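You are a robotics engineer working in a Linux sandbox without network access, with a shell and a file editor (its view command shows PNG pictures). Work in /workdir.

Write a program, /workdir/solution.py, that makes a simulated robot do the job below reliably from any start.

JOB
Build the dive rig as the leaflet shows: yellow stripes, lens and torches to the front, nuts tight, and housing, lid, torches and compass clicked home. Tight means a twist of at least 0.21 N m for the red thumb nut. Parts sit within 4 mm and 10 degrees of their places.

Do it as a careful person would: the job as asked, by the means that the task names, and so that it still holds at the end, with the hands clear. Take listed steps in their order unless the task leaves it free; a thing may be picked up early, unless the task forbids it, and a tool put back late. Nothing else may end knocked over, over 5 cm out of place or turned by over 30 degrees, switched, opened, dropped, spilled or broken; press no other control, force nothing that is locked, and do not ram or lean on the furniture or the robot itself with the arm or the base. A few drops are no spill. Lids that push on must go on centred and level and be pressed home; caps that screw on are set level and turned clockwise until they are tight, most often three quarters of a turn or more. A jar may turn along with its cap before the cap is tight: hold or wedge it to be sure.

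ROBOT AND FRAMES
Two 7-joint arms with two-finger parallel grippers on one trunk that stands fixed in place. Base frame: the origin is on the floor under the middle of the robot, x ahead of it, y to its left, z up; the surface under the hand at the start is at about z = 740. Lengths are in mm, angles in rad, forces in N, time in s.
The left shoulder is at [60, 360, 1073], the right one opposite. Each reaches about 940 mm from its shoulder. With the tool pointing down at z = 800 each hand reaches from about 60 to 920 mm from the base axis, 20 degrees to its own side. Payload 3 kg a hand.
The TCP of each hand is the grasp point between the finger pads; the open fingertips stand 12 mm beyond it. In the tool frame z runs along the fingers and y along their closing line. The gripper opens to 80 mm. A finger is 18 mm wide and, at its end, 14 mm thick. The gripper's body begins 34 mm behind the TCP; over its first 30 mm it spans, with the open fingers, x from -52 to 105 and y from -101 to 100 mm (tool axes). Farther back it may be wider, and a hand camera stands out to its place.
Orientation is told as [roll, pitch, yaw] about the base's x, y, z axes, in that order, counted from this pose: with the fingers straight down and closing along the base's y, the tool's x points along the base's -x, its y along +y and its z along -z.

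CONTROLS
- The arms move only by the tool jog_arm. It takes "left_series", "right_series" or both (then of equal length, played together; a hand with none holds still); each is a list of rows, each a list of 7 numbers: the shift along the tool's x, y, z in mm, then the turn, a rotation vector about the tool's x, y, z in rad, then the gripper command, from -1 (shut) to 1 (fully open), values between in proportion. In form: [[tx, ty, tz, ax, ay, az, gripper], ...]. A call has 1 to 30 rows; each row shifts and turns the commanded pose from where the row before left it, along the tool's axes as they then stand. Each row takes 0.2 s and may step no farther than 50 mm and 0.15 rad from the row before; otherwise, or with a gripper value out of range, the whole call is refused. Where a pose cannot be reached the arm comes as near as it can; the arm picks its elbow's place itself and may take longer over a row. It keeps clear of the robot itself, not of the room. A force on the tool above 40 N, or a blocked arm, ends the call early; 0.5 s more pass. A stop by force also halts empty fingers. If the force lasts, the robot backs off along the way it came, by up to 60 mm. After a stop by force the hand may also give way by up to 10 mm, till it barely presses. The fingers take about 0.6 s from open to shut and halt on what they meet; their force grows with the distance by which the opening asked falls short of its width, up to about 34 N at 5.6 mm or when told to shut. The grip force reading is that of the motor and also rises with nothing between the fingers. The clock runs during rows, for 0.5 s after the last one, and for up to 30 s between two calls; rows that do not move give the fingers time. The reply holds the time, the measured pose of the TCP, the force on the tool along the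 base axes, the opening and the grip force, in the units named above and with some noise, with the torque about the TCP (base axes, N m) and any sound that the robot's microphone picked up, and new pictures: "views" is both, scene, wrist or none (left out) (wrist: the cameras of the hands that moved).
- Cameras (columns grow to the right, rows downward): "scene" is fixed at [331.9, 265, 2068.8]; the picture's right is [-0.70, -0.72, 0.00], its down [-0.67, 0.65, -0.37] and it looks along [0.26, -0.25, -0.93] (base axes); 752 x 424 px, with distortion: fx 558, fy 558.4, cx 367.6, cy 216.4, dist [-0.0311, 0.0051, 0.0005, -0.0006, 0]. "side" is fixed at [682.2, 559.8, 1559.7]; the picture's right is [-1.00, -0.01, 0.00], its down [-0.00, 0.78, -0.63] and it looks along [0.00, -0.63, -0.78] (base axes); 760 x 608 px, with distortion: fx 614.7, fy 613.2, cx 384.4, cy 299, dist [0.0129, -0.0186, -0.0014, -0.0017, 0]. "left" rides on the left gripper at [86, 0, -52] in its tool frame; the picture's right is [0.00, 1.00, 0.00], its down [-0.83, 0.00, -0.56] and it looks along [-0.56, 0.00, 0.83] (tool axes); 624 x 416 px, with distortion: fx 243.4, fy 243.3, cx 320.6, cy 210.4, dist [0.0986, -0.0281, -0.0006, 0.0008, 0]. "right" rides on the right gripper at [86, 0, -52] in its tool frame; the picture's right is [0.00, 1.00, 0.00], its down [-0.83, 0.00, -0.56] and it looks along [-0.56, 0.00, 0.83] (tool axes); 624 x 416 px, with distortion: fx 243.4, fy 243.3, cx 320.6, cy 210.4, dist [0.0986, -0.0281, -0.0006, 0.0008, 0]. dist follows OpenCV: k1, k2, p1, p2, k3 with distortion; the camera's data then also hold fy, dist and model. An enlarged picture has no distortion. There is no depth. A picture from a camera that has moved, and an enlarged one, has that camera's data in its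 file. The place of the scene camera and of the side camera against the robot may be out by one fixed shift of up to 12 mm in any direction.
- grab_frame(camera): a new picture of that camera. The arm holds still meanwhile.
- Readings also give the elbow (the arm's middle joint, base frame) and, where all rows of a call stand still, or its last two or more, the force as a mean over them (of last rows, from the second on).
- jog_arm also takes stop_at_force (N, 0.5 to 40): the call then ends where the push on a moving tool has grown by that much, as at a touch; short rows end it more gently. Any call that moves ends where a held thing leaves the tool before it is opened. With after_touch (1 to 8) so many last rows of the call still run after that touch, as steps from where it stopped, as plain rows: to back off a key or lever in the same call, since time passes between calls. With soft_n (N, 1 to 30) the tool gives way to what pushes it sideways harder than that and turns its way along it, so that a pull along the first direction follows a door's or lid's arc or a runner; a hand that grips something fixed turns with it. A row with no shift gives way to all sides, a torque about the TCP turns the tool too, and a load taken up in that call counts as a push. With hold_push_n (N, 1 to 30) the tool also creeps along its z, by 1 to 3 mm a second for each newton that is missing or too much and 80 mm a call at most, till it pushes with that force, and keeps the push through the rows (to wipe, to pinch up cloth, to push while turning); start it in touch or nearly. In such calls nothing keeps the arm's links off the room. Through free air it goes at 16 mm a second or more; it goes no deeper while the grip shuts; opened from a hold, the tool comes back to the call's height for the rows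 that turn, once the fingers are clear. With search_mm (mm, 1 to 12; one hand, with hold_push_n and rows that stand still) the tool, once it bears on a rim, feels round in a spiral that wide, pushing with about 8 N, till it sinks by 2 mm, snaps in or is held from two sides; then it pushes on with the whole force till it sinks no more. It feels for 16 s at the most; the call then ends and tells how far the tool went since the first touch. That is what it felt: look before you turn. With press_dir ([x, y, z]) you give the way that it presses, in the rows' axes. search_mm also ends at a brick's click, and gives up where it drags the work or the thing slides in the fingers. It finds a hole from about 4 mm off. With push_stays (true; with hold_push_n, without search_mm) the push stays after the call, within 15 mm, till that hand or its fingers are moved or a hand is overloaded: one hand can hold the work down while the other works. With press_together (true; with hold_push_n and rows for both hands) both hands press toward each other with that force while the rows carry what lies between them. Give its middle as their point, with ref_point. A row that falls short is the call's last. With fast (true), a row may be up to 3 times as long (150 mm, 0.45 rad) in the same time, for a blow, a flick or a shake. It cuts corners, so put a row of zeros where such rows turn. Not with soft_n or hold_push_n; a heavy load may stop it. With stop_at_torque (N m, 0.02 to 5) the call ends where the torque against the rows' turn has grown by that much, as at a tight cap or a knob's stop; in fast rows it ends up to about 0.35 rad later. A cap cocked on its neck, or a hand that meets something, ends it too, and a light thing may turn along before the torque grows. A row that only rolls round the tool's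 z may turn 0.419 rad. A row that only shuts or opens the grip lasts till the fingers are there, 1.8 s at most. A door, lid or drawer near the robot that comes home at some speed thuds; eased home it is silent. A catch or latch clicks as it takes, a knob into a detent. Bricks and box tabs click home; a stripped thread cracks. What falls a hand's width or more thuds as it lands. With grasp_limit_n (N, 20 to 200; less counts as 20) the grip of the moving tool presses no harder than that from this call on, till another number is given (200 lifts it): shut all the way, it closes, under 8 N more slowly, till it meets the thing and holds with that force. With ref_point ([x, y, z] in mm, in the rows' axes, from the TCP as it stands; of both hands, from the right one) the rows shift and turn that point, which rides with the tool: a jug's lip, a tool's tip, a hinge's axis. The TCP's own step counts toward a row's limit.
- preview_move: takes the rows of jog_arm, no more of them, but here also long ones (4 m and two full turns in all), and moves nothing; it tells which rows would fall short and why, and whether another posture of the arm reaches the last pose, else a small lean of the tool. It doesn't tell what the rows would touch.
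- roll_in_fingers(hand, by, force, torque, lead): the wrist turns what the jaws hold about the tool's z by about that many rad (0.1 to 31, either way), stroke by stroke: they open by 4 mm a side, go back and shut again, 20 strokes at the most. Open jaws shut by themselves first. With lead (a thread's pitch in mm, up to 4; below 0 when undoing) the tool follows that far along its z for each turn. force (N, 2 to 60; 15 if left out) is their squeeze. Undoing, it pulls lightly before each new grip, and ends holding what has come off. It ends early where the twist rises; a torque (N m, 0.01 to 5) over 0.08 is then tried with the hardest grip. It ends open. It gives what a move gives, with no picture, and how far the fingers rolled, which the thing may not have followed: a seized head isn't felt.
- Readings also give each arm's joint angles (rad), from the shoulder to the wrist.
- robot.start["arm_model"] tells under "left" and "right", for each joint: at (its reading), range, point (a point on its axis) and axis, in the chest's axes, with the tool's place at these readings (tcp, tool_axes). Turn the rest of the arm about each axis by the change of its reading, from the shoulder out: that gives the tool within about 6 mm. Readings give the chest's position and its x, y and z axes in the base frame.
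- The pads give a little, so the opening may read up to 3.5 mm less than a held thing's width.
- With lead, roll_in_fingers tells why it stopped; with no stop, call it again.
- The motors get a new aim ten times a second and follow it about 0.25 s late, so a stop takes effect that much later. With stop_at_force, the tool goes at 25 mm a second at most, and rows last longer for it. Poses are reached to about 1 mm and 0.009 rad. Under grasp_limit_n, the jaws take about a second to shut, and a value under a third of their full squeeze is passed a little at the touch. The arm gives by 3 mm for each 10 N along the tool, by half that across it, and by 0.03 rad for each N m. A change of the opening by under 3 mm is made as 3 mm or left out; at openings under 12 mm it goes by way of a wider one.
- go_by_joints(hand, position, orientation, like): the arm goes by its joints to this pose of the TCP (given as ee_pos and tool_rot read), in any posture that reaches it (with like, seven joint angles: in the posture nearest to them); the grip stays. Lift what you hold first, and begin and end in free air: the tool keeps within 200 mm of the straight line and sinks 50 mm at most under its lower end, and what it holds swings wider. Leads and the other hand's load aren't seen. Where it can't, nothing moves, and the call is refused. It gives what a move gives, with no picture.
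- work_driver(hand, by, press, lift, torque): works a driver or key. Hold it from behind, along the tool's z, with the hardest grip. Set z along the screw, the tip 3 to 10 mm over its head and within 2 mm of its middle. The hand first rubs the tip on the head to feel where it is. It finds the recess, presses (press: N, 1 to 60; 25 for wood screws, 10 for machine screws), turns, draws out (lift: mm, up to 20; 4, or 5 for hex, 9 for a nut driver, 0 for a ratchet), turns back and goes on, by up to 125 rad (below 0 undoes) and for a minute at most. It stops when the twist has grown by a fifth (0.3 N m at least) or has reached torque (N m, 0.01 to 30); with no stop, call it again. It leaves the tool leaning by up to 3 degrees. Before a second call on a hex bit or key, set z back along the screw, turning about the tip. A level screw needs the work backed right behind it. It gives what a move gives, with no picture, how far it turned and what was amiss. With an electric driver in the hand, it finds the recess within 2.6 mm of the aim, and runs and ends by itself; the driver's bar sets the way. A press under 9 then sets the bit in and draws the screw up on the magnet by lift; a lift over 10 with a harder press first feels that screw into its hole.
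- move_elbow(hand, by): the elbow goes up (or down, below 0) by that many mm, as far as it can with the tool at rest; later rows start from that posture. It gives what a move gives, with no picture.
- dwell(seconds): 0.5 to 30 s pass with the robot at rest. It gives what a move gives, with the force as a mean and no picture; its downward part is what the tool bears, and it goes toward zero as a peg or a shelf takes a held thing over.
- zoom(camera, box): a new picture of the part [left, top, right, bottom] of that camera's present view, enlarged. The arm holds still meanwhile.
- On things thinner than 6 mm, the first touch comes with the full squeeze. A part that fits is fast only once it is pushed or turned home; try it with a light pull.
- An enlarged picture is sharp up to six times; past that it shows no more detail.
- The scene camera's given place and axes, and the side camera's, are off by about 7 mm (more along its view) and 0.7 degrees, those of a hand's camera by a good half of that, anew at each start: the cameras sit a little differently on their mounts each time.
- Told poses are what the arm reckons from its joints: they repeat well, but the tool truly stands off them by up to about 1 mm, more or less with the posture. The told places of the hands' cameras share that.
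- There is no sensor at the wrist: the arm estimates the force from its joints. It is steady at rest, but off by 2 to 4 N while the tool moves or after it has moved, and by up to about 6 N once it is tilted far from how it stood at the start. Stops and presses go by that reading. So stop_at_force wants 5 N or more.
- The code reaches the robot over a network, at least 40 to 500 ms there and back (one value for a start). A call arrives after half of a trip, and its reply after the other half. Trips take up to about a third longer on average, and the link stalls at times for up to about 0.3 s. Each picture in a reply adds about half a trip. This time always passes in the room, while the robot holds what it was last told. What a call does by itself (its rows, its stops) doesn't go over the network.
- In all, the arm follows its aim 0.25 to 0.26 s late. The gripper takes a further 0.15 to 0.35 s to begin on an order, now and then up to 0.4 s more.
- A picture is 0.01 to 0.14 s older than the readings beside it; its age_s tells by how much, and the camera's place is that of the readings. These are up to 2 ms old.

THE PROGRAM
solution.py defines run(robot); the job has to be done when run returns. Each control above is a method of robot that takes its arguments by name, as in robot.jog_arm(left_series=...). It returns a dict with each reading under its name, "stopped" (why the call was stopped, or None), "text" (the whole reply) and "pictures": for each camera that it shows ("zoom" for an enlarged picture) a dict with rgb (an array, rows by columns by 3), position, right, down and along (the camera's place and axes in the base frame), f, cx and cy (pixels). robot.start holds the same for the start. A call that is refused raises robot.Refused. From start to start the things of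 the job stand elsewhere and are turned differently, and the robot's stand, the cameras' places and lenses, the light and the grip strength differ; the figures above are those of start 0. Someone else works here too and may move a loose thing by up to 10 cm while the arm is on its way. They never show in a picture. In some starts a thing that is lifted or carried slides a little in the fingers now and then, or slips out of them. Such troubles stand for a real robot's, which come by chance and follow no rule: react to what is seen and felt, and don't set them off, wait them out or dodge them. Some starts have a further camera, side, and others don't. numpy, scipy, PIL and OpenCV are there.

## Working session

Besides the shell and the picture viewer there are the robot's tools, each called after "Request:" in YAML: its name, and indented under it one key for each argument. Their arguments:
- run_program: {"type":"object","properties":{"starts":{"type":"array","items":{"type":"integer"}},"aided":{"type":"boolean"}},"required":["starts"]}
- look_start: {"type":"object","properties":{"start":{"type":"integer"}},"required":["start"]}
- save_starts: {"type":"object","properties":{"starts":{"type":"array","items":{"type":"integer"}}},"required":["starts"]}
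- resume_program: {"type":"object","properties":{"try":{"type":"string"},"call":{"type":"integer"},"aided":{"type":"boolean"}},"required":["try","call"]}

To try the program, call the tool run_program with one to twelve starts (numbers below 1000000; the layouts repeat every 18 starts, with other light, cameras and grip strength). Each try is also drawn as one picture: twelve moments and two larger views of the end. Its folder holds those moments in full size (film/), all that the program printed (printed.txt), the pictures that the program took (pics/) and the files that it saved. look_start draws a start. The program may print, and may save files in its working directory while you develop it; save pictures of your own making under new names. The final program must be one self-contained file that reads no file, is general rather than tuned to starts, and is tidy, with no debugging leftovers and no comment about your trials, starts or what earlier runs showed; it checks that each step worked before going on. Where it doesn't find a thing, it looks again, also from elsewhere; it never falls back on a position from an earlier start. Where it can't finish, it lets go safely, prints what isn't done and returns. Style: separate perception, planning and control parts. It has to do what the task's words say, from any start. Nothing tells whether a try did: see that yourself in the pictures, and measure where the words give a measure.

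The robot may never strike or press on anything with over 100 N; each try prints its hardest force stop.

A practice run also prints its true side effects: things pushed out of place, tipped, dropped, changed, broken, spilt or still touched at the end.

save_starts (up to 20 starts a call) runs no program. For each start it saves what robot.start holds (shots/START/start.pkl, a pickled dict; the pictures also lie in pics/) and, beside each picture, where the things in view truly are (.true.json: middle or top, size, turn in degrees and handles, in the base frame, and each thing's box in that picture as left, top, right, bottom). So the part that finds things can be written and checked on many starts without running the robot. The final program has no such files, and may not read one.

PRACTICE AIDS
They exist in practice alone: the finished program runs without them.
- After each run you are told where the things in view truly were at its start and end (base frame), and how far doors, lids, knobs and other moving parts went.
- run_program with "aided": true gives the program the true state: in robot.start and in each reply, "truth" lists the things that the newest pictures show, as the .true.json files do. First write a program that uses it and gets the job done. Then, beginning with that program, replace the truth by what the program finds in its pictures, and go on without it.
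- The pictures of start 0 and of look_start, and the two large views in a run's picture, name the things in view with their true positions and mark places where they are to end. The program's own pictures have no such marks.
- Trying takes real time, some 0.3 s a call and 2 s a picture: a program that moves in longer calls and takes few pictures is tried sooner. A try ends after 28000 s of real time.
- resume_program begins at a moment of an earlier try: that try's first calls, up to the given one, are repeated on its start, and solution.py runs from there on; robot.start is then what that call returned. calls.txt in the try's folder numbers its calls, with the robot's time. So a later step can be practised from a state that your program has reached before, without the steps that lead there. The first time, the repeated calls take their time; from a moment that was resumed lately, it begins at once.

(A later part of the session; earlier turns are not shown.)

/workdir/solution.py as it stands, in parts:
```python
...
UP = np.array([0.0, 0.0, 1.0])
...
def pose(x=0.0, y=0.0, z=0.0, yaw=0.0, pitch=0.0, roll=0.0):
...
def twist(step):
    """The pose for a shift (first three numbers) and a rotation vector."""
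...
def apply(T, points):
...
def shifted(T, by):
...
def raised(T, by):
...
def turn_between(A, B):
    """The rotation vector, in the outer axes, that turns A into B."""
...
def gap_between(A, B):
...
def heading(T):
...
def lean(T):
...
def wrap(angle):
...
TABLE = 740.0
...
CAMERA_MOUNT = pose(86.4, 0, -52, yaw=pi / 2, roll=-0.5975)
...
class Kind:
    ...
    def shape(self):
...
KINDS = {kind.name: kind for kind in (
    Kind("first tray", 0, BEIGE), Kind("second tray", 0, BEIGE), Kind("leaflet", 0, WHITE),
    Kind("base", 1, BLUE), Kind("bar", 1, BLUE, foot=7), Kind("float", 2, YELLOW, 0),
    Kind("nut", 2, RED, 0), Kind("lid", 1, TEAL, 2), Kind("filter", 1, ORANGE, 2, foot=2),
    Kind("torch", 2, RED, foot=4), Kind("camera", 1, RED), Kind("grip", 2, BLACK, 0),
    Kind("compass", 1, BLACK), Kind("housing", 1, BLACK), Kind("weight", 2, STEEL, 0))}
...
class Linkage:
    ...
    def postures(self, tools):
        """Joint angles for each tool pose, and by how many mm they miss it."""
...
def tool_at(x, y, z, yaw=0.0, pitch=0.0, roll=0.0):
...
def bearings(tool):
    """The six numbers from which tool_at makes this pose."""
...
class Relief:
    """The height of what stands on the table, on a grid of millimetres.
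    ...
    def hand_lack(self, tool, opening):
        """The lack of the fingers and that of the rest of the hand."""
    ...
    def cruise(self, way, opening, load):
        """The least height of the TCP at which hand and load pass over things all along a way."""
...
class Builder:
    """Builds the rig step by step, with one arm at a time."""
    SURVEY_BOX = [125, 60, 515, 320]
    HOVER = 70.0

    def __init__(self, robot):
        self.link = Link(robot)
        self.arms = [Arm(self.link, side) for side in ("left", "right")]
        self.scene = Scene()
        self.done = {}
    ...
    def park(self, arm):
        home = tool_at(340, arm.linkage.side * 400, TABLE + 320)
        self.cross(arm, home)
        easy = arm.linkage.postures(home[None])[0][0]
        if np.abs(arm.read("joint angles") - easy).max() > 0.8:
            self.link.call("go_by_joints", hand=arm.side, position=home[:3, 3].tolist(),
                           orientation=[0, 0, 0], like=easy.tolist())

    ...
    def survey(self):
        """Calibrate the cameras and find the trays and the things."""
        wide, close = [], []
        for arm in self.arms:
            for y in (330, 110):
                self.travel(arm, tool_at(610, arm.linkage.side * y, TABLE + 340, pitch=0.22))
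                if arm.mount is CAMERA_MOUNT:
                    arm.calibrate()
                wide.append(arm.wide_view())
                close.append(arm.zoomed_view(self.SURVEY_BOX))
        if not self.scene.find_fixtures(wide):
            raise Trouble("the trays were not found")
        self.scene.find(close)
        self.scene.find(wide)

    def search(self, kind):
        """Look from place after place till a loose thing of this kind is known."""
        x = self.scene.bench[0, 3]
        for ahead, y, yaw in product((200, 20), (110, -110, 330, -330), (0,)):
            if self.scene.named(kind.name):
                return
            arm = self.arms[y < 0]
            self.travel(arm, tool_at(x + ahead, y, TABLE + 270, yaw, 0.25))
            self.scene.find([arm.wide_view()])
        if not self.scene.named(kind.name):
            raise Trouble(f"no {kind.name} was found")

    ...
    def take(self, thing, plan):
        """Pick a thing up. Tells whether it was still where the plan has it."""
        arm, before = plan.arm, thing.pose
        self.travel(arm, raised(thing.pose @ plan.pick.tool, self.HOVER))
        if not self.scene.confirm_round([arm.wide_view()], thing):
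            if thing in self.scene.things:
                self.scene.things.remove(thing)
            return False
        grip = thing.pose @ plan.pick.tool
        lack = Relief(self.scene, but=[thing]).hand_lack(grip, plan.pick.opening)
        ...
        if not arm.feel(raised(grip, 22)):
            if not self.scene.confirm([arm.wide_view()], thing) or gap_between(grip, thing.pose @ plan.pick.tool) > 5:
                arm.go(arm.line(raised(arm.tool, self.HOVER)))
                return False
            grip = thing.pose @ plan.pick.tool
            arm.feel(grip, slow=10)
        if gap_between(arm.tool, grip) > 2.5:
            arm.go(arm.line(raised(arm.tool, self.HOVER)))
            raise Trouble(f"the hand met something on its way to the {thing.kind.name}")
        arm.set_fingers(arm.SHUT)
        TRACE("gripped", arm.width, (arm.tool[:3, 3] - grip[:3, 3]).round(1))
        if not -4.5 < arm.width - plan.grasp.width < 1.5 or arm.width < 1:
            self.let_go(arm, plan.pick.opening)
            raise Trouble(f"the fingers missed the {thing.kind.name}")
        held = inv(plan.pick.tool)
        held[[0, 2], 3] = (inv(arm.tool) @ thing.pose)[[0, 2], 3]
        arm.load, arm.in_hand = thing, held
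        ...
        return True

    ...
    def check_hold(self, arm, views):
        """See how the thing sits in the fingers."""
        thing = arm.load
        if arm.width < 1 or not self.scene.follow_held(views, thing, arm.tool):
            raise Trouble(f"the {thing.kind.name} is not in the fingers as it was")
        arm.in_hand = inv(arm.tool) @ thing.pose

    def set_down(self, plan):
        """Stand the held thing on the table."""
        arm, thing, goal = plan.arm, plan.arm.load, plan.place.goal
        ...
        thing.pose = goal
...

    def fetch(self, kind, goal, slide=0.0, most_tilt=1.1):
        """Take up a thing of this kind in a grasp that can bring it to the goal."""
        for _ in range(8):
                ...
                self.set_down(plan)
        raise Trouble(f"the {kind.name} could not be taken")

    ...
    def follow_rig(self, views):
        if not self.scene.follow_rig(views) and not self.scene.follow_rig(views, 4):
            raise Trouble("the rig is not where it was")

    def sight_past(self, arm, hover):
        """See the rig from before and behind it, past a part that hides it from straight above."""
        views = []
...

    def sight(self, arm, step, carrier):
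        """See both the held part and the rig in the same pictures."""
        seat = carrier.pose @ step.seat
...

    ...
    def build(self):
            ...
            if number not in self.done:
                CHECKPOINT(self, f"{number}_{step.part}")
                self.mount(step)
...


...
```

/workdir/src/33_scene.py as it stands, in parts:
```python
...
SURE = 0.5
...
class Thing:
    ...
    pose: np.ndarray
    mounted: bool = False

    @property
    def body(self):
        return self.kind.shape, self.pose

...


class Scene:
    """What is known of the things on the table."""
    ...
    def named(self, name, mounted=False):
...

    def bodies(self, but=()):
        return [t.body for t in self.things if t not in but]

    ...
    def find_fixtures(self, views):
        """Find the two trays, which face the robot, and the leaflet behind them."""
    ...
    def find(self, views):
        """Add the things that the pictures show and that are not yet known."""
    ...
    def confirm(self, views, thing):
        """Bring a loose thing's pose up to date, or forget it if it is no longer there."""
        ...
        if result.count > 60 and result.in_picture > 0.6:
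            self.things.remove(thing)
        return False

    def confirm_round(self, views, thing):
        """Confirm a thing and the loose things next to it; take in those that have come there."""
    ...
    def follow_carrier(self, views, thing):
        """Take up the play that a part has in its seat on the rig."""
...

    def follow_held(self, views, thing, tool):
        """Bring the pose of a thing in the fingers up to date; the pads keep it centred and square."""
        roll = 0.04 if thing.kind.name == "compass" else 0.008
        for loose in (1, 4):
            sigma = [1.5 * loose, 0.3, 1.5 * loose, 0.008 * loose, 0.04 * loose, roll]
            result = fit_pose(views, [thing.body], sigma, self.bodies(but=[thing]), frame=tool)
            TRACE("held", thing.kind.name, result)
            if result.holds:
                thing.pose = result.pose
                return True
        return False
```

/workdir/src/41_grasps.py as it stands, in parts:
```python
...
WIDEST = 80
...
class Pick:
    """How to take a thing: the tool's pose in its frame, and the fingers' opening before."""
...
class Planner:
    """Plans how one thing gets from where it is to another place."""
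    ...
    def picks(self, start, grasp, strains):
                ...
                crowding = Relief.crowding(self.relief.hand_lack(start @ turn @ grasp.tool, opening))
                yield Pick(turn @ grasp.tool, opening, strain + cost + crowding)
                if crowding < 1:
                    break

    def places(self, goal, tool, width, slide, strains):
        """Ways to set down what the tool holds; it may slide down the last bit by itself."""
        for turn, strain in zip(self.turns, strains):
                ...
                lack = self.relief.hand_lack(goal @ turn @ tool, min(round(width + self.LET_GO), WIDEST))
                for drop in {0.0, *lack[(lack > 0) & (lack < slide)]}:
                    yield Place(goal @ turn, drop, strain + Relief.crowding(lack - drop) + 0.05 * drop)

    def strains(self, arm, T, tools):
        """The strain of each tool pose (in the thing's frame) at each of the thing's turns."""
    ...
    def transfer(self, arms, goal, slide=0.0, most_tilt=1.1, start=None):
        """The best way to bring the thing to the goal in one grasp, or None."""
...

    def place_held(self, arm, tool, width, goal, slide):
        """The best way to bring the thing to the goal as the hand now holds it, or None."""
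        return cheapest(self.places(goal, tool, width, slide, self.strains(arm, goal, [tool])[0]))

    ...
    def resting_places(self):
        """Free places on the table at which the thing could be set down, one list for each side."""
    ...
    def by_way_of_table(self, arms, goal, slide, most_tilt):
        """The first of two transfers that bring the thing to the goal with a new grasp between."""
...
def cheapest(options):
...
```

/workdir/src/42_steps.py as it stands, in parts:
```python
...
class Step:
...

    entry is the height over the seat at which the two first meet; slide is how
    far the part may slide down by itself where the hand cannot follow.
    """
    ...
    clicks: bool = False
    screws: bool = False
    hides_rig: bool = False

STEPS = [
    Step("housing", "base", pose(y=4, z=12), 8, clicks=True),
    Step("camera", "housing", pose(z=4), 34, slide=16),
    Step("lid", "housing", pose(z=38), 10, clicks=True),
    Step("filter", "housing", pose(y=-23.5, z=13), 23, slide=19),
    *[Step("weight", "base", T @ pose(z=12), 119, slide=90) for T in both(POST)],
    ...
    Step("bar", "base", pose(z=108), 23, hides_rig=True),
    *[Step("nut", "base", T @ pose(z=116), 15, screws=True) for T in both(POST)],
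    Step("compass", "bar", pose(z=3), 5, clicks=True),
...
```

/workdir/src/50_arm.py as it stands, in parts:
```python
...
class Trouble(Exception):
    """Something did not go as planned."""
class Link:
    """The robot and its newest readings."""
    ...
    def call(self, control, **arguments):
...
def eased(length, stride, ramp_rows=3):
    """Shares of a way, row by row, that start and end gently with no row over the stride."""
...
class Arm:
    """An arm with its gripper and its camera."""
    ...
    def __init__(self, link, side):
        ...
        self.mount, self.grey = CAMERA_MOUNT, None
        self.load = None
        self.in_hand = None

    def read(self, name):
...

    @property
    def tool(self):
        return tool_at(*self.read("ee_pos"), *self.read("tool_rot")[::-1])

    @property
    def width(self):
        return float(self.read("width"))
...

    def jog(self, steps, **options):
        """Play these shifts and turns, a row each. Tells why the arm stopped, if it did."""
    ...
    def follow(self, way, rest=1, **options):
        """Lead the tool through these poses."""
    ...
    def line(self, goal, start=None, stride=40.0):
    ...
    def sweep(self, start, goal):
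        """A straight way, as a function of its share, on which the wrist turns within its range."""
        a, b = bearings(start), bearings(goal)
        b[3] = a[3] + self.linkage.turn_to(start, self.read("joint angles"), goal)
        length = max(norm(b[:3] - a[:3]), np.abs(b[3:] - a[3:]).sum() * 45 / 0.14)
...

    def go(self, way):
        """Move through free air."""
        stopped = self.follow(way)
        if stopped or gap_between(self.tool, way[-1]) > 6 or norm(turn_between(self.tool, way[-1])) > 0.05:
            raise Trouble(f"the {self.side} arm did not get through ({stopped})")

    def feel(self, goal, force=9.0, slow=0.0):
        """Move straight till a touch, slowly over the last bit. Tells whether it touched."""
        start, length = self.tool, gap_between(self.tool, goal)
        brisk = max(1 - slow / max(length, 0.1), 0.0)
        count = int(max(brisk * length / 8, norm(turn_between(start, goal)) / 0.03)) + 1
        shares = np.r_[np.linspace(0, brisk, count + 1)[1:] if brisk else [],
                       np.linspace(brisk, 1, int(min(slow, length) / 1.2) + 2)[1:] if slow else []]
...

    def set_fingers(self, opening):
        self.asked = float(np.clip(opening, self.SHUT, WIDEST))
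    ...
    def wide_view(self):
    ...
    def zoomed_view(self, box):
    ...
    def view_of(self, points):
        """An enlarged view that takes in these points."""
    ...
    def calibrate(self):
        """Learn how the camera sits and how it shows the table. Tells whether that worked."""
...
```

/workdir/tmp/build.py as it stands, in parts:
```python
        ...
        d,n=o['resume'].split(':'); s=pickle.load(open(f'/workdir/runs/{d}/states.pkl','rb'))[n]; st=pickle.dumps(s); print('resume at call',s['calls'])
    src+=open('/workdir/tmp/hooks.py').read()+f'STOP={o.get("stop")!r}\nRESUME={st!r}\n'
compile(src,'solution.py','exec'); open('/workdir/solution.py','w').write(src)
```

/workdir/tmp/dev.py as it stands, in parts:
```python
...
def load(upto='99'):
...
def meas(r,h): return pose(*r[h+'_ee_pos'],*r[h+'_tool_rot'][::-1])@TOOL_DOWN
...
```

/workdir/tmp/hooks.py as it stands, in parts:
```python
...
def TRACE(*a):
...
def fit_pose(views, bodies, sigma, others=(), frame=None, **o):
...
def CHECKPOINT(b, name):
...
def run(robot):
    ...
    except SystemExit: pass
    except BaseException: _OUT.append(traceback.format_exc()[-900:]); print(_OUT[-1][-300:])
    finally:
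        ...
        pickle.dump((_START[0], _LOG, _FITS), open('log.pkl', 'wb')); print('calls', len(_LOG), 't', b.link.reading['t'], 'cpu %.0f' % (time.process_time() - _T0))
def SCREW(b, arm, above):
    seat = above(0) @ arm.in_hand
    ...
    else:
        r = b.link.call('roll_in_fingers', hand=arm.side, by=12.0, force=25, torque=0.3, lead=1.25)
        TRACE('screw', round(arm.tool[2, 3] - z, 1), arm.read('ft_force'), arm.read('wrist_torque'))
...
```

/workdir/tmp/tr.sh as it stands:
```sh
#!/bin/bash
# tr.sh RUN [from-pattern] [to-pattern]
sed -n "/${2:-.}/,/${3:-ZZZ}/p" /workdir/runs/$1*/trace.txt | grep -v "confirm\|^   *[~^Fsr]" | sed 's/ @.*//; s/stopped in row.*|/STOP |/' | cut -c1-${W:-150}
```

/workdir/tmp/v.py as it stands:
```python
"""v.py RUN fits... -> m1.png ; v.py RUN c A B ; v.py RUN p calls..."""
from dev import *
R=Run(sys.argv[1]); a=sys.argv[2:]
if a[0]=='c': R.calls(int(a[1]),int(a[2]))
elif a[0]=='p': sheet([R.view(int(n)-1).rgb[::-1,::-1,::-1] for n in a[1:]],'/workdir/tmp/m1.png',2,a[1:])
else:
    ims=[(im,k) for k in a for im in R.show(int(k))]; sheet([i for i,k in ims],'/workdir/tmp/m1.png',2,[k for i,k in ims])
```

```bash
cd /workdir; W=260 tmp/tr.sh 017 | tail -22; cd tmp; python v.py 017 c 297 303; cat dev.py | head -60
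```

```text
[287] gripped 28.80 [ 0.4  0.4 -0.1]
[291] held torch #71 e0.86 c0.92 n552 in1.0 x=-1.03,-0.024,0.97,0.001,0.004,0.004
[291] rig #72 e0.75 c0.88 n1533 in1.0 x=-0,0.003,0.27,0.002
[291] carrier bar #73 e0.77 c0.92 n1058 in0.7 x=-0.043,-0.019,0.095,0
[291] miss [-2.86 -1.87] [-0.002 -0.006  0.008]
[294] held torch #74 e0.86 c0.95 n550 in1.0 x=0.001,-0.023,-0.028,0.001,-0.001,0.001
[294] rig #75 e0.72 c0.87 n1512 in0.9 x=-0.091,0.053,-0.44,-0.001
[294] carrier bar #76 e0.75 c0.89 n1023 in0.6 x=0.003,0.054,0.036,0.001
[294] miss [-0.23  0.24] [0.003 0.001 0.001]
[297] held torch #77 e0.86 c0.94 n550 in1.0 x=0.025,0.011,-0.011,0.001,-0,-0
[297] rig #78 e0.71 c0.88 n1429 in0.9 x=0.45,-0.37,0.21,-0.001
[297] carrier bar #79 e0.74 c0.89 n951 in0.6 x=-0.014,0.12,-0.033,0.001
[297] miss [-0.06  0.1 ] [-0.001  0.006  0.002]
[297] drop 0.00 0.00
[299] inserted False 1.00 [1.8 0.8 6.4] 1.40
[300]    ! jog_arm 956.30  | heard: snap
[300] pressed -1.00 [-3.6 -3.  29.4] 2
Traceback (most recent call last):
<run_path>.Trouble: the right arm did not get through (None)

298 jog_ r 8 [0.1 0.1 7.6] 9.0 t 950.7 [474.3, 134.7, 898.5] [0.004, -0.002, 0.012] F [1.9, 0.9, 1.0] M [-0.11, 0.36, 0.05] w 28.8 
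299 jog_ r 8 [ 0.2 -0.4  6.1] 9.0 t 953.0 [474.1, 135.2, 895.4] [0.007, -0.004, 0.012] F [1.8, 0.8, 6.4] M [-0.01, 0.27, 0.07] w 28.8 
300 jog_ r 13 [ 0.1 -0.1 14. ] 25.0 t 956.3 [474.8, 136.7, 893.4] [0.01, -0.007, 0.008] F [-3.6, -3.0, 29.4] M [-0.2, 0.41, -0.04] w 28.8 
301 jog_ r 2 [-0.1  0.1 -8.4]  t 957.3 [474.8, 135.1, 893.7] [0.017, -0.007, 0.009] F [-1.8, -2.4, 13.2] M [0.16, 0.2, -0.01] w 28.8 
302 jog_ r 2 [0. 0. 0.]  t 959.6 [474.7, 134.8, 893.8] [0.019, -0.009, 0.009] F [1.2, 2.5, 2.0] M [-0.31, 0.39, 0.09] w 36.8 
303 jog_ r 5 [ -0.4   0.9 -45. ]  t 961.2 [474.7, 135.3, 931.3] [0.0, -0.002, 0.017] F [1.2, 1.3, -0.5] M [-0.13, 0.16, 0.0] w 36.8 
import glob,pickle,sys,json,os
def load(upto='99'):
    g={'__name__':'lib'}
    import types; m=types.ModuleType('lib'); sys.modules['lib']=m
    for f in sorted(glob.glob('/workdir/src/*.py')):
        if os.path.basename(f)[:2]<=upto: exec(compile(open(f).read(),f,'exec'),m.__dict__)
    return m
lib=load()
lib.TRACE=lib.CHECKPOINT=lambda *a:None
from lib import *
def overlay(view,items,scale=2,others=(),crop=None,col=(0,255,0)):
    im=cv2.resize(view.rgb[:,:,::-1],None,fx=scale,fy=scale,interpolation=cv2.INTER_CUBIC).copy()
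    C=inv(view.pose); alluv=[]
    for k,(sh,T) in enumerate(items):
        s=Sighting(view,sh,C@T,[(a,C@b) for j,(a,b) in enumerate(items) if j!=k]+[(a,C@b) for a,b in list(others)+view.blockers],most=3000)
        for u in (s.uv+0.5)*scale-0.5: cv2.circle(im,(int(u[0]*16),int(u[1]*16)),12,col,-1,cv2.LINE_AA,4)
    return im[::-1,::-1].copy()
def sheet(ims,out,cols=2,labels=None):
    h=max(i.shape[0] for i in ims); w=max(i.shape[1] for i in ims); rows=(len(ims)+cols-1)//cols
    M=np.zeros((rows*h,cols*w,3),np.uint8)
    for k,i in enumerate(ims):
        r,c=divmod(k,cols); M[r*h:r*h+i.shape[0],c*w:c*w+i.shape[1]]=i
        if labels: cv2.putText(M,str(labels[k]),(c*w+3,r*h+16),0,0.55,(0,255,255),1,cv2.LINE_AA)
    cv2.imwrite(out,M)
def ring_report(views,shape,T,others=(),reach=12,width=3.0,minn=25):
    """fit each ring's radius, height, and (x,y) offsets, core"""
    acc={}
    for v in views:
        C=inv(v.pose); s=Sighting(v,shape,C@T,[(a,C@b) for a,b in others],most=6000)
        if len(s.uv)<3: continue
        s.scan(reach); tag=shape.tag[s.index]
        for key in {tuple(t) for t in tag}:
            m=(tag==key).all(1); sol=shape.solids[key[0]]; Rm=sol.at[:3,:3]
            t=shape.tangent[s.index[m]]; out=np.cross(t,Rm[:,2])
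            if key[1]<0: out=unit(shape.left[s.index[m]]+shape.right[s.index[m]])
            ol=out@Rm; P=s.points[m]
            dirs=[out,np.tile(Rm[:,2],(m.sum(),1)),np.sign(ol[:,:1])*(abs(ol[:,:1])>.05)*Rm[:,0],np.sign(ol[:,1:2])*(abs(ol[:,1:2])>.05)*Rm[:,1],np.tile(Rm[:,0],(m.sum(),1)),np.tile(Rm[:,1],(m.sum(),1))]
            J=np.column_stack([((v.pixels(apply(C@T,P+.01*d))-s.uv[m])*s.across[m]).sum(1)/.01 for d in dirs])
            acc.setdefault(key,[]).append((J,s.steps[m],s.strength[m]))
    for key in sorted(acc):
        J,st,w0=(np.concatenate(c) for c in zip(*acc[key])); sol=shape.solids[key[0]]
        if len(J)<minn: continue
        rect=max(sol.core)>0
        sg=np.array([1e-3 if rect else 1,1,1 if rect else 1e-3,1 if rect else 1e-3,1,1]); x=np.zeros(6)
        for wd in [width]*6+[width*.6]*5+[1.2]*5+[.8]*6:
            off=st-(J@x)[:,None]; w=w0*np.exp(-.5*(off/wd)**2); tt=w.sum(1); o=(w*off).sum(1)/(tt+1e-9); ww=tt/(tt+.15)
            H=J.T@(J*ww[:,None])+np.diag(3/sg**2); x=x+np.linalg.solve(H,J.T@(ww*o)-3*x/sg**2)
        pr=sol.profile[key[1]] if key[1]>=0 else (0,0)
        size='half %.2f %.2f'%(sol.core[0]+pr[0]+x[2],sol.core[1]+pr[0]+x[3]) if rect else 'r %.2f'%(pr[0]+x[0])
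        print('  solid %d ring %2d %-14s -> %s z %.2f off %.2f %.2f  n=%d agree %.2f'%(*key,tuple(pr),size,pr[1]+x[1],x[4],x[5],len(J),ww.mean()/.85))
from truth import truth
def meas(r,h): return pose(*r[h+'_ee_pos'],*r[h+'_tool_rot'][::-1])@TOOL_DOWN
@lru_cache(None)
def run8():
    S,C,B=pickle.load(open('/workdir/tmp/ba.pkl','rb')); out={}
    for n,h,p,r in pickle.load(open('/workdir/runs/008_start0/log.pkl','rb')):
        if h+'_ee_pos' not in r: continue
        v=View(p,meas(r,h)@CAMERA_MOUNT@twist(C['010_start0',h][:6]),np.array({'left':[185,187,178.],'right':[135,140,138.]}[h])); v.hand=h; v.name=n; out.setdefault(n.rsplit('_',1)[0],[]).append(v)
    return out
def crop(view,items,size=310,margin=1.15,draw=True,centre=None,half=None,gamma=.7):
```

View /workdir/runs/017_start0/film.png

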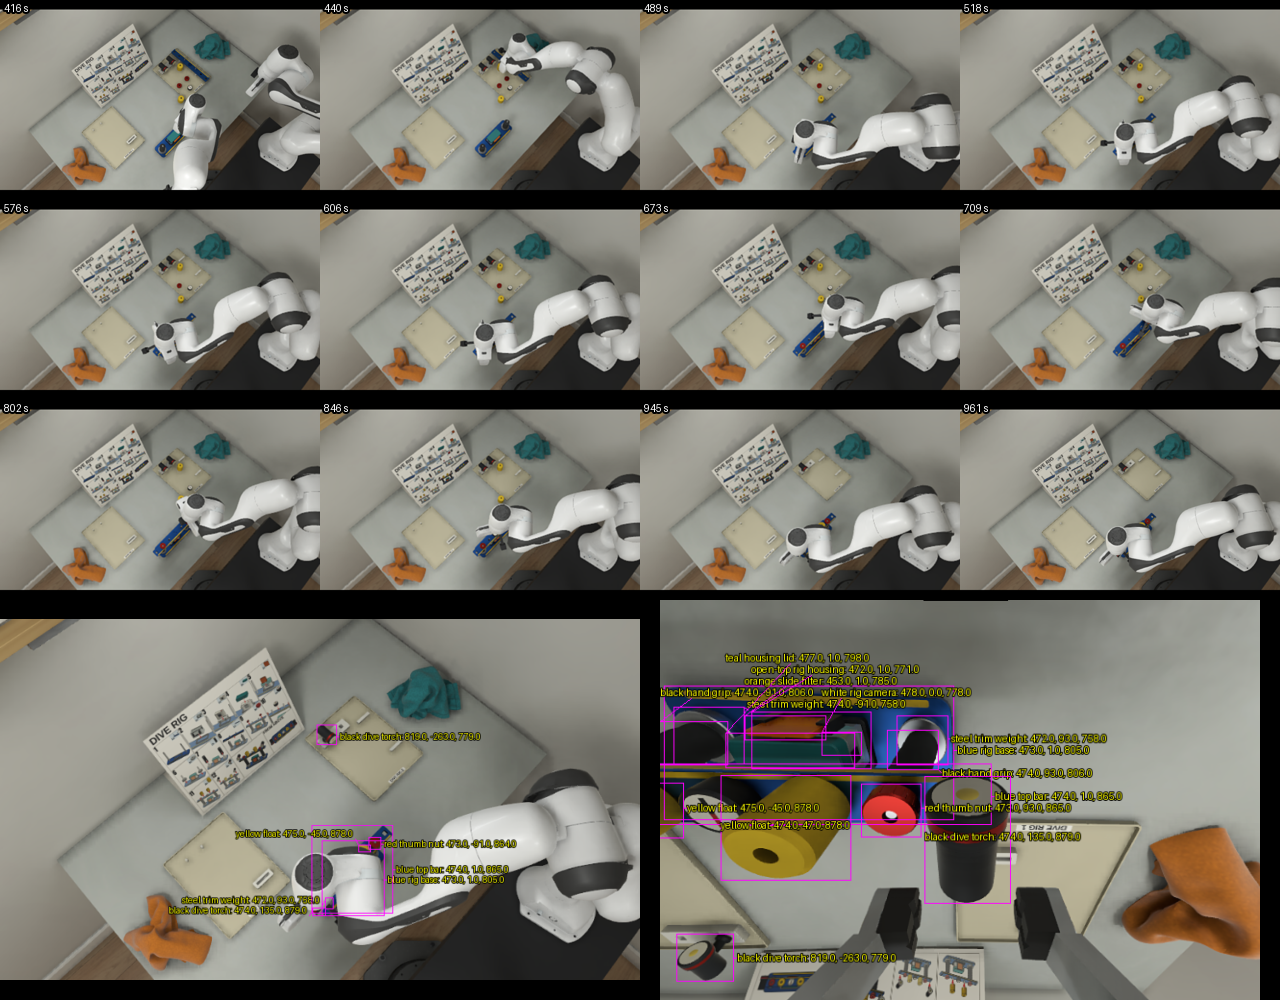

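```bash
cd /workdir; ls -l --time-style=full-iso runs/011_*/log.pkl runs/011_*/solution.py runs/017*/log.pkl runs/017*/solution.py| awk '{print $7,$9}' | cut -c1-8,19-; cat > tmp/t23.py <<'E'
from dev import *
import pickle
res=[]
for run in sys.argv[1:]:
    s,log,f=pickle.load(open(glob.glob(f'/workdir/runs/{run}*/log.pkl')[0],'rb'))
    last={h:None for h in ('left','right')}
    prev=s
    for n,k,r in log:
        if 'left_ee_pos' not in r: continue
        if n=='jog_arm':
            h='left' if 'left_series' in k else 'right'
            T=meas(prev,h)
            for row in k[h+'_series']: T=T@twist(row[:6])
            M=meas(r,h); e=np.r_[M[:3,3]-T[:3,3],turn_between(T,M)*200]
            L=np.abs(np.array(k[h+'_series'])[:,:3]).sum(); ok=not r['stopped'] and abs(r[h+'_ft_force'][2])<4 and abs(prev[h+'_ft_force'][2])<4
            if ok and last[h] is not None: res.append(np.r_[last[h],e,L])
            last[h]=e if ok else None
        elif n not in('zoom','grab_frame'): last={h:None for h in last}
        prev=r
    q=np.array([r['left_wrist_torque'] for n,k,r in log if 'left_ee_pos' in r]); F=np.array([r['left_ft_force'] for n,k,r in log if 'left_ee_pos' in r])
    if run=='017': print('idle torque mean',q.mean(0),'sd',q.std(0),'diff sd',np.diff(q,axis=0).std(0)/2**.5,'force',F.std(0))
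res=np.array(res)
for name,m in (('still',res[:,12]<.01),('short',(res[:,12]>.01)&(res[:,12]<30)),('long',res[:,12]>=30)):
    a=res[m]; print(name,len(a),'sd',a[:,6:12].std(0).round(2),'corr',[round(np.corrcoef(a[:,i],a[:,6+i])[0,1],2) for i in range(6)])
E
cd tmp; python t23.py 015 016 017
```

```text
18:20:55 runs/011_start1/log.pkl
18:20:35 runs/011_start1/solution.py
18:21:07 runs/011_start11/log.pkl
18:20:50 runs/011_start11/solution.py
18:21:08 runs/011_start12/log.pkl
18:20:52 runs/011_start12/solution.py
18:21:23 runs/011_start14/log.pkl
18:21:06 runs/011_start14/solution.py
18:20:52 runs/011_start16/log.pkl
18:20:36 runs/011_start16/solution.py
18:21:06 runs/011_start17/log.pkl
18:20:53 runs/011_start17/solution.py
18:21:20 runs/011_start2/log.pkl
18:21:04 runs/011_start2/solution.py
18:20:52 runs/011_start4/log.pkl
18:20:34 runs/011_start4/solution.py
18:21:08 runs/011_start8/log.pkl
18:20:52 runs/011_start8/solution.py
18:20:48 runs/011_start9/log.pkl
18:20:35 runs/011_start9/solution.py
20:10:57 runs/017_start0/log.pkl
19:45:00 runs/017_start0/solution.py
idle torque mean [ 0.01595918 -0.02220408  0.03330612] sd [0.08453715 0.08228397 0.04222496] diff sd [0.02372997 0.02240645 0.01090195] force [0.82654926 0.69244101 0.75804237]
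still 122 sd [0.29 0.26 0.35 0.46 0.49 0.65] corr [np.float64(-0.29), np.float64(-0.35), np.float64(-0.48), np.float64(-0.48), np.float64(-0.33), np.float64(-0.11)]
short 138 sd [0.33 0.37 0.49 0.51 0.51 0.58] corr [np.float64(-0.19), np.float64(-0.27), np.float64(-0.12), np.float64(-0.24), np.float64(-0.24), np.float64(-0.53)]
long 74 sd [0.59 0.63 0.71 0.5  0.58 0.59] corr [np.float64(-0.12), np.float64(-0.05), np.float64(0.21), np.float64(0.16), np.float64(-0.15), np.float64(-0.18)]
```

```bash
cd /workdir; cp -r src tmp/src_017; python - <<'E'
a=open('src/50_arm.py').read()
old=a[a.index("    def go(self, way):"):a.index("    def feel(self")]
new='''    def go(self, way):
        """Move through free air."""
        def arrived():
            return gap_between(self.tool, way[-1]) < 4 and norm(turn_between(self.tool, way[-1])) < 0.04

        stopped = self.follow(way)
        if not stopped and not arrived() and gap_between(self.tool, way[-1]) < 20:
            stopped = self.follow(self.line(way[-1]))
        if stopped or not arrived():
            raise Trouble(f"the {self.side} arm did not get through ({stopped})")

'''
a=a.replace(old,new)
a=a.replace('''    def set_fingers(self, opening):''','''    def press(self, force, free):
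        """Push down with this force over the free reading, then ease off."""
        self.feel(raised(self.tool, -0.55 * force), float(np.clip(force - self.push + free, 5, 40)), slow=20)
        TRACE("pressed", self.read("ft_force"), self.link.clicks)
        for _ in range(3):
            if self.push - free > 6:
                self.follow([raised(self.tool, 0.4 * (self.push - free))], rest=2)

    def set_fingers(self, opening):''')
a=a.replace('''        self.load = None
        self.in_hand = None
''','''        self.load = self.in_hand = self.held_width = None
''')
a=a.replace('''    def jog(self''','''    @property
    def holds(self):
        """Whether the fingers still have something between them."""
        return self.width > max(self.held_width - 6, 1.0)

    def jog(self''')
open('src/50_arm.py','w').write(a)

a=open('src/41_grasps.py').read()
a=a.replace('''                yield Pick(turn @ grasp.tool, opening, strain + cost + crowding)
''','''                shunned = sum(norm(turn_between(T, start @ turn @ grasp.tool)) < 0.35 for T in self.thing.failed)
                yield Pick(turn @ grasp.tool, opening, strain + cost + crowding + 3 * shunned)
''')
a=a.replace('''    def places(self, goal, tool, width, slide, strains):''','''    def places(self, goal, tool, width, slide, strains, slack=0.0):''')
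a=a.replace('''                for drop in {0.0, *lack[(lack > 0) & (lack < slide)]}:
''','''                lack[:, 0] -= slack
                for drop in {0.0, *lack[(lack > 0) & (lack < slide)]}:
''')
a=a.replace("return cheapest(self.places(goal, tool, width, slide, self.strains(arm, goal, [tool])[0]))",
'''strains = self.strains(arm, goal, [tool])[0]
        turned = np.abs(wrap(np.array([heading(T) for T in self.turns])))
        return cheapest(self.places(goal, tool, width, slide, strains + 3 * turned, slack=2.5))''')
a=a.replace("def place_held(self, arm, tool, width, goal, slide):","def place_held(self, arm, tool, width, goal, slide=0.0):")
open('src/41_grasps.py','w').write(a)

a=open('src/33_scene.py').read()
a=a.replace('''    mounted: bool = False

    @property
    def body''','''    mounted: bool = False
    failed: list = field(default_factory=list)

    @property
    def body''')
a=a.replace('''    def bodies(self, but=()):''','''    def forget(self, thing):
        self.things = [t for t in self.things if t is not thing]

    def bodies(self, but=()):''')
a=a.replace("            self.things.remove(thing)\n","            self.forget(thing)\n")
old=a[a.index("    def follow_held"):]
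new='''    def follow_held(self, views, thing, tool):
        """Bring the pose of a thing in the fingers up to date; the pads keep it centred and square."""
        roll = 0.04 if thing.kind.name == "compass" else 0.008
        others = self.bodies(but=[thing])

        def attempt(loose, swing=0.0):
            sigma = [1.5 * loose, 0.3, 1.5 * loose, 0.008 * loose, 0.04 * loose, roll]
            guess = tool @ pose(pitch=swing) @ inv(tool) @ thing.pose
            return fit_pose(views, [(thing.kind.shape, guess)], sigma, others, frame=tool)

        result = attempt(1)
        if result.score < 0.58:
            result = max(result, attempt(3), attempt(5), key=lambda f: f.score)
        if not result.holds:
            result = max((attempt(4, swing) for swing in (-0.3, 0.3, -0.6, 0.6)), key=lambda f: f.score)
        TRACE("held", thing.kind.name, result)
        if result.holds:
            thing.pose = result.pose
        return result.holds

    def over_seat(self, views, thing, seat, entry):
        """The pose of a part that was let go over its seat, if it is seen there or above it."""
        others = self.bodies(but=[thing])

        def attempt(height, loose):
            turn = 0.04 if thing.kind.turns else 0
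            sigma = loose * np.array([1, 1, 2.5, 0.03, 0.03, turn])
            return fit_pose(views, [(thing.kind.shape, raised(seat, height))], sigma, others)

        result = attempt(0, 1)
        TRACE("seated", thing.kind.name, result)
        if result.score < SURE:
            result = max(result, *(attempt(h, 2) for h in np.arange(0, entry + 8, 8)), key=lambda f: f.score)
            TRACE("above", thing.kind.name, result)
        return result.pose if result.holds else None
'''
a=a.replace(old,new)
open('src/33_scene.py','w').write(a)
E
cat > src/60_job.py <<'E'


# ----------------------------------------------------------------------------
# Control: moving about and looking
# ----------------------------------------------------------------------------

class Workplace:
    """Both arms and the scene that they work in."""
    SURVEY_BOX = [125, 60, 515, 320]

    def __init__(self, robot):
        self.link = Link(robot)
        self.arms = [Arm(self.link, side) for side in ("left", "right")]
        self.scene = Scene()

    def travel(self, arm, goal):
        """Get the other arm out of the way, and go to the goal or to a safe height above it."""
        for other in self.arms:
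            if other is not arm and other.linkage.side * other.tool[1, 3] < 380:
                self.park(other)
        self.cross(arm, goal)

    def cross(self, arm, goal):
        """Rise, and cross over all that is in the way."""
        start, height = arm.tool, TABLE + 200
        if self.scene.fixtures:
            course, length = arm.sweep(start, goal)
            load = apply(arm.in_hand, arm.load.kind.shape.shell[::3]) if arm.load else np.zeros((0, 3))
            height = Relief(self.scene, but=[arm.load]).cruise(
                [course(share) for share in np.linspace(0, 1, int(length / 12) + 2)], round(arm.width), load)
        top, end = (raised(T, max(height - T[2, 3], 0)) for T in (start, goal))
        course, length = arm.sweep(top, end)
        way = arm.line(top) if gap_between(start, top) > 2 else []
        arm.go(way + [course(share) for share in eased(length, 45)])

    def park(self, arm):
        home = tool_at(340, arm.linkage.side * 400, TABLE + 320)
        self.cross(arm, home)
        easy = arm.linkage.postures(home[None])[0][0]
        if np.abs(arm.read("joint angles") - easy).max() > 0.8:
            self.link.call("go_by_joints", hand=arm.side, position=home[:3, 3].tolist(),
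                           orientation=[0, 0, 0], like=easy.tolist())

    def survey(self):
        """Calibrate the cameras and find the trays and the things."""
        wide, close = [], []
        for arm in self.arms:
            for y in (330, 110):
                self.travel(arm, tool_at(610, arm.linkage.side * y, TABLE + 340, pitch=0.22))
                if arm.mount is CAMERA_MOUNT:
                    arm.calibrate()
                wide.append(arm.wide_view())
                close.append(arm.zoomed_view(self.SURVEY_BOX))
            if arm.mount is CAMERA_MOUNT:
                raise Trouble(f"the {arm.side} camera does not show the fingers")
        if not self.scene.find_fixtures(wide):
            raise Trouble("the trays were not found")
        self.scene.find(close)
        self.scene.find(wide)

    def search(self, kind):
        """Look from place after place till a loose thing of this kind is known."""
        x = self.scene.bench[0, 3]
        for ahead, y in product((200, 20), (110, -110, 330, -330)):
            if self.scene.named(kind.name):
                return
            arm = self.arms[y < 0]
            self.travel(arm, tool_at(x + ahead, y, TABLE + 270, pitch=0.25))
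            arm.set_fingers(WIDEST)
            self.scene.find([arm.wide_view()])
        if not self.scene.named(kind.name):
            raise Trouble(f"no {kind.name} was found")

    def follow_rig(self, views):
        if not self.scene.follow_rig(views) and not self.scene.follow_rig(views, 4):
            raise Trouble("the rig is not where it was")


# ----------------------------------------------------------------------------
# Control: taking things and setting them down
# ----------------------------------------------------------------------------

class Handler(Workplace):
    """Moves loose things about."""
    HOVER = 70.0

    def take(self, thing, plan):
        """Pick a thing up. Tells whether it was still where the plan has it."""
        arm, before = plan.arm, thing.pose
        self.travel(arm, raised(thing.pose @ plan.pick.tool, self.HOVER))
        if not self.scene.confirm_round([arm.wide_view()], thing):
            self.scene.forget(thing)
            return False
        grip = thing.pose @ plan.pick.tool
        lack = Relief(self.scene, but=[thing]).hand_lack(grip, plan.pick.opening)
        TRACE("take", thing.kind.name, arm.side, bearings(grip).round(2), plan.pick.opening, lack[:, 0].round(1))
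        if gap_between(before, thing.pose) > 8 or lack[:, 0].max() > 1.5:
            return False
        arm.set_fingers(plan.pick.opening)
        if not arm.feel(raised(grip, 22)):
            if not self.scene.confirm([arm.wide_view()], thing) or gap_between(grip, thing.pose @ plan.pick.tool) > 5:
                arm.go(arm.line(raised(arm.tool, self.HOVER)))
                return False
            grip = thing.pose @ plan.pick.tool
            arm.feel(grip, slow=10)
        if gap_between(arm.tool, grip) > 2.5:
            thing.failed.append(grip)
            arm.go(arm.line(raised(arm.tool, self.HOVER)))
            raise Trouble(f"the hand met something on its way to the {thing.kind.name}")
        arm.set_fingers(arm.SHUT)
        TRACE("gripped", arm.width, (arm.tool[:3, 3] - grip[:3, 3]).round(1))
        if not -4.5 < arm.width - plan.grasp.width < 1.5 or arm.width < 1:
            thing.failed.append(grip)
            self.let_go(arm, plan.pick.opening)
            raise Trouble(f"the fingers missed the {thing.kind.name}")
        held = inv(plan.pick.tool)
        held[[0, 2], 3] = (inv(arm.tool) @ thing.pose)[[0, 2], 3]
        arm.load, arm.in_hand, arm.held_width = thing, held, arm.width
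        if arm.follow(arm.line(raised(arm.tool, 20), stride=10), rest=0):
            raise Trouble(f"the {thing.kind.name} did not come up with the hand")
        return True

    def let_go(self, arm, opening, rise=HOVER):
        arm.set_fingers(opening)
        arm.load = None
        arm.go(arm.line(raised(arm.tool, rise), stride=25))

    def check_hold(self, arm, views):
        """See how the thing sits in the fingers."""
        thing = arm.load
        if not arm.holds or not self.scene.follow_held(views, thing, arm.tool):
            raise Trouble(f"the {thing.kind.name} is not in the fingers as it was")
        arm.in_hand = inv(arm.tool) @ thing.pose

    def set_down(self, arm, goal):
        """Stand the held thing on the table."""
        thing = arm.load
        self.travel(arm, raised(goal @ inv(arm.in_hand), 25))
        self.check_hold(arm, [arm.wide_view()])
        arm.feel(raised(goal @ inv(arm.in_hand), 10))
        arm.feel(raised(goal @ inv(arm.in_hand), -3), slow=8)
        TRACE("set down", (thing.pose[:3, 3] - goal[:3, 3]).round(1), arm.push)
        if not arm.holds or thing.pose[2, 3] > goal[2, 3] + 8:
            raise Trouble(f"the {thing.kind.name} did not reach the table")
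        self.let_go(arm, arm.width + Planner.LET_GO)
        thing.pose = goal
        if not self.scene.confirm([arm.wide_view()], thing):
            raise Trouble(f"the {thing.kind.name} does not stand where it was put")

    def empty_hand(self, arm):
        """Set aside what the hand holds, or take note that it is gone."""
        thing = arm.load
        arm.set_fingers(arm.SHUT)
        if not arm.holds:
            arm.load = None
            self.scene.forget(thing)
            self.travel(arm, raised(arm.tool, max(TABLE + 200 - arm.tool[2, 3], 0)))
            arm.set_fingers(WIDEST)
            self.scene.find([arm.wide_view()])
            return
        planner = Planner(self.scene, thing)
        place = cheapest(filter(None, (planner.place_held(arm, inv(arm.in_hand), arm.width, rest)
                                       for rest in planner.resting_places())))
        if not place:
            raise Trouble(f"there is no place to set the {thing.kind.name} down")
        self.set_down(arm, place.goal)

    def clear_round(self, thing):
        """Move the nearest loose neighbour of a thing out of its way."""
        others = [t for t in self.scene.things if not t.mounted and t is not thing]
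        for other in sorted(others, key=lambda t: norm(t.middle - thing.middle))[:4]:
            planner = Planner(self.scene, other)
            plan = cheapest(filter(None, (planner.transfer(self.arms, rest) for rest in planner.resting_places())))
            if plan:
                if self.take(other, plan):
                    self.set_down(plan.arm, plan.place.goal)
                return
        raise Trouble(f"there is no way to take the {thing.kind.name}")

    def fetch(self, kind, goal, slide=0.0, most_tilt=1.1):
        """Take up a thing of this kind in a grasp that can bring it to the goal."""
        for _ in range(8):
            self.search(kind)
            planners = [Planner(self.scene, thing) for thing in self.scene.named(kind.name)]
            plans = [(p.transfer(self.arms, goal, slide, most_tilt), p.thing) for p in planners]
            direct = any(plan for plan, _ in plans)
            if not direct:
                plans = [(p.by_way_of_table(self.arms, goal, slide, most_tilt), p.thing) for p in planners]
            plans = [(plan, thing) for plan, thing in plans if plan]
            if not plans:
                self.clear_round(planners[0].thing)
                continue
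            plan, thing = min(plans, key=lambda pair: pair[0].cost)
            TRACE("plan", kind.name, direct, round(plan.cost, 1), plan.place.drop)
            if self.take(thing, plan):
                if direct:
                    return plan
                self.set_down(plan.arm, plan.place.goal)
        raise Trouble(f"the {kind.name} could not be taken")


# ----------------------------------------------------------------------------
# Control: putting the parts on the rig
# ----------------------------------------------------------------------------

class Insertion:
    """A held part on its way into its seat."""

    def __init__(self, work, plan, step):
        self.work, self.scene, self.step = work, work.scene, step
        self.arm, self.part = plan.arm, plan.arm.load
        self.carrier = self.scene.named(step.carrier, mounted=True)[0]
        self.local = inv(self.carrier.pose) @ plan.place.goal
        self.drop = plan.place.drop

    @property
    def seat(self):
        return self.carrier.pose @ self.local

    def above(self, height):
        """The tool's pose when the part is that high over its seat."""
        return raised(self.seat, height) @ inv(self.arm.in_hand)

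    @property
    def height(self):
        return self.arm.tool[2, 3] - self.above(0)[2, 3]

    def sight_past(self):
        """See the rig from before and behind it, past a part that hides it from straight above."""
        arm, bench, views = self.arm, self.scene.bench, []
        for side in (1, -1):
            self.work.travel(arm, shifted(self.above(self.step.entry + 25), side * 105 * bench[:3, 1]))
            for view in (arm.wide_view(), arm.view_of(apply(self.carrier.pose, self.carrier.kind.shape.edge))):
                view.blockers.append(self.part.body)
                views.append(view)
        self.work.follow_rig(views)

    def sight(self):
        """See both the held part and the rig in the same pictures."""
        arm, edge = self.arm, self.part.kind.shape.edge
        views = [arm.wide_view(),
                 arm.view_of(np.r_[apply(self.part.pose, edge), apply(raised(self.seat, self.step.entry), edge)])]
        self.work.check_hold(arm, views)
        if not self.step.hides_rig:
            self.work.follow_rig(views)
        if self.carrier.kind.name != "base":
            self.scene.follow_carrier(views, self.carrier)

    def line_up(self):
        """Bring the part to just over where it enters, and see that the hand can follow it down."""
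        arm, entry = self.arm, self.step.entry
        if self.step.hides_rig:
            self.sight_past()
        self.work.travel(arm, self.above(entry + 15))
        for _ in range(4):
            self.sight()
            miss = norm((self.part.pose[:3, 3] - self.seat[:3, 3])[:2])
            TRACE("miss", (self.above(0)[:2, 3] - arm.tool[:2, 3]).round(2), turn_between(arm.tool, self.above(0)).round(3), self.height)
            if self.height < entry + 10 and miss < 1.2 and norm(turn_between(arm.tool, self.above(0))) < 0.025:
                break
            if miss > 3 and self.height > entry + 10:
                arm.go(arm.line(self.above(self.height)))
            arm.feel(self.above(entry + 6))
        place = Planner(self.scene, self.part).place_held(
            arm, inv(arm.in_hand), arm.width, self.seat, self.step.slide)
        TRACE("drop", self.drop, place and place.drop)
        if not place or norm(turn_between(place.goal, self.seat)) > 0.01:
            raise Trouble(f"the {self.step.part} has slid too far in the fingers")
        self.drop = place.drop
        arm.feel(self.above(entry + 3))

    def lower(self):
        """Lower the part in. Tells whether it went as far as it should."""
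        arm, step = self.arm, self.step
        free, clicks = arm.push, self.work.link.clicks
        if not arm.feel(self.above(step.entry - 4), slow=7):
            arm.feel(self.above(self.drop if self.drop > 1.5 else -2), slow=6)
        TRACE("inserted", round(self.height, 1), arm.read("ft_force"), free)
        if not arm.holds:
            raise Trouble(f"the {step.part} slipped out of the fingers")
        if self.height > max(self.drop, step.thread) + 3.2:
            return False
        for force in (30, 36) if step.clicks else ():
            arm.press(force, free)
            if self.work.link.clicks > clicks:
                return True
        return not step.clicks

    def carry_out(self):
        """Put the part in and let go of it."""
        for _ in range(3):
            self.line_up()
            if self.lower():
                self.arm.set_fingers(self.arm.width + Planner.LET_GO)
                self.arm.load, self.part.pose = None, self.seat
                return
            self.arm.feel(self.above(self.step.entry + 15))
        raise Trouble(f"the {self.step.part} does not go in")


class Builder(Handler):
    """Builds the rig step by step, with one arm at a time."""
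    NUT_HOLD = 18.5
    LEAD = 1.25

    def __init__(self, robot):
        super().__init__(robot)
        self.done = {}

    def place_base(self):
        plan = self.fetch(KINDS["base"], self.scene.bench)
        base = plan.arm.load
        self.set_down(plan.arm, plan.place.goal)
        base.mounted = True

    def screw(self, arm, seat):
        """Spin a nut down its post, and tighten it."""
        def centre():
            return tool_at(*seat[:2, 3], seat[2, 3] + self.NUT_HOLD, bearings(arm.tool)[3])

        left = 32.0
        while left > 1.5:
            arm.follow([centre()], rest=0)
            arm.roll(arm.linkage.low[6] + 0.25 - arm.read("joint angles")[6])
            arm.follow([centre()], rest=0)
            arm.set_fingers(28)
            arm.follow([raised(arm.tool, -1)], rest=0)
            wrist = arm.read("joint angles")[6]
            stopped = arm.roll(min(arm.linkage.high[6] - 0.25 - wrist, left), stop_at_torque=0.4)
            left -= max(arm.read("joint angles")[6] - wrist, 2.0)
            TRACE("stroke", left, stopped)
            arm.set_fingers(36)
        arm.follow([centre()], rest=0)
        for _ in range(3):
            stopped = self.link.call("roll_in_fingers", hand=arm.side, by=12.0, force=25, torque=TORQUE(self), lead=self.LEAD)["stopped"]
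            arm.asked = arm.width
            if stopped and "torque asked for" in stopped:
                return
        raise Trouble("the nut does not get tight")

    def mount(self, step):
        carrier = self.scene.named(step.carrier, mounted=True)[0]
        plan = self.fetch(KINDS[step.part], carrier.pose @ step.seat, step.slide, 0.05 if step.thread else 1.1)
        insertion = Insertion(self, plan, step)
        insertion.carry_out()
        arm, part = plan.arm, insertion.part
        if step.thread:
            self.screw(arm, insertion.seat)
        arm.go(arm.line(raised(arm.tool, 45), stride=25))
        views = [arm.wide_view(), arm.view_of(apply(part.pose, part.kind.shape.edge))]
        self.scene.follow_rig(views)
        seen = self.scene.over_seat(views, part, insertion.seat, step.entry)
        if seen is None:
            self.scene.forget(part)
            raise Trouble(f"the {step.part} is not at its seat")
        part.pose = seen
        if gap_between(seen, insertion.seat) > 3 or lean(seen) > 0.1:
            raise Trouble(f"the {step.part} is not home")
        part.pose, part.mounted = insertion.seat, True

    def persist(self, action, *arguments):
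        """Try an action till it works, with empty hands each time."""
        for tries_left in range(4, -1, -1):
            try:
                for arm in self.arms:
                    if arm.load:
                        self.empty_hand(arm)
                return action(*arguments)
            except Trouble as trouble:
                TRACE("TROUBLE", trouble)
                if not tries_left:
                    raise

    def build(self):
        if not self.scene.fixtures:
            self.persist(self.survey)
        CHECKPOINT(self, "base")
        if not self.scene.named("base", mounted=True):
            self.persist(self.place_base)
        for number, step in enumerate(STEPS):
            if number not in self.done:
                CHECKPOINT(self, f"{number}_{step.part}")
                self.persist(self.mount, step)
                self.done[number] = True
        CHECKPOINT(self, "end")
        for arm in self.arms:
            self.park(arm)


def run(robot):
    Builder(robot).build()
E
python - <<'E'
a=open('src/42_steps.py').read()
a=a.replace("    screws: bool = False\n","    thread: float = 0.0\n").replace("screws=True","thread=7.5")
a=a.replace("far the part may slide down by itself where the hand cannot follow.","far the part may slide down by itself where the hand cannot follow; thread is\n    how far it has to be screwed down.")
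open('src/42_steps.py','w').write(a)
h=open('tmp/hooks.py').read()
h=h[:h.index('def SCREW')]+'''def TORQUE(b): return 0.45 if 9 not in b.done else 1.5
'''
h=h.replace("    except BaseException: _OUT.append(traceback.format_exc()[-900:]); print(_OUT[-1][-300:])","    except Trouble as e: _OUT.append('GAVE UP %s' % e); print(_OUT[-1])\n    except BaseException: _OUT.append(traceback.format_exc()[-1200:]); print(_OUT[-1][-200:])")
open('tmp/hooks.py','w').write(h)
E
python tmp/build.py; python -m pyflakes solution.py 2>/dev/null | head; cat tmp/truth.py | head -30; ls shots | head -30
```

```text
import json,glob
def truth(s):
    out={}
    for f in glob.glob(f'/workdir/shots/{s}/pics/*.true.json'):
        for t in json.load(open(f))['things']:
            out[(t['name'],tuple(t['centre']))]=t
    return sorted(out.values(),key=lambda t:t['name'])
if __name__=='__main__':
    names=sorted({t['name'] for s in range(18) for t in truth(s)})
    for n in names:
        print(n, {tuple(t['size']) for s in range(18) for t in truth(s) if t['name']==n})
        print('   ',' | '.join(f"{s}:"+';'.join('%d,%d,%d y%d'%(*t['centre'][:2],t['foot_top_z'][0],t['yaw']) for t in truth(s) if t['name']==n) for s in range(18)))
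    print({k for s in range(18) for t in truth(s) for k in t})
0
1
10
11
12
13
14
15
16
17
2
3
4
5
6
7
8
9
```

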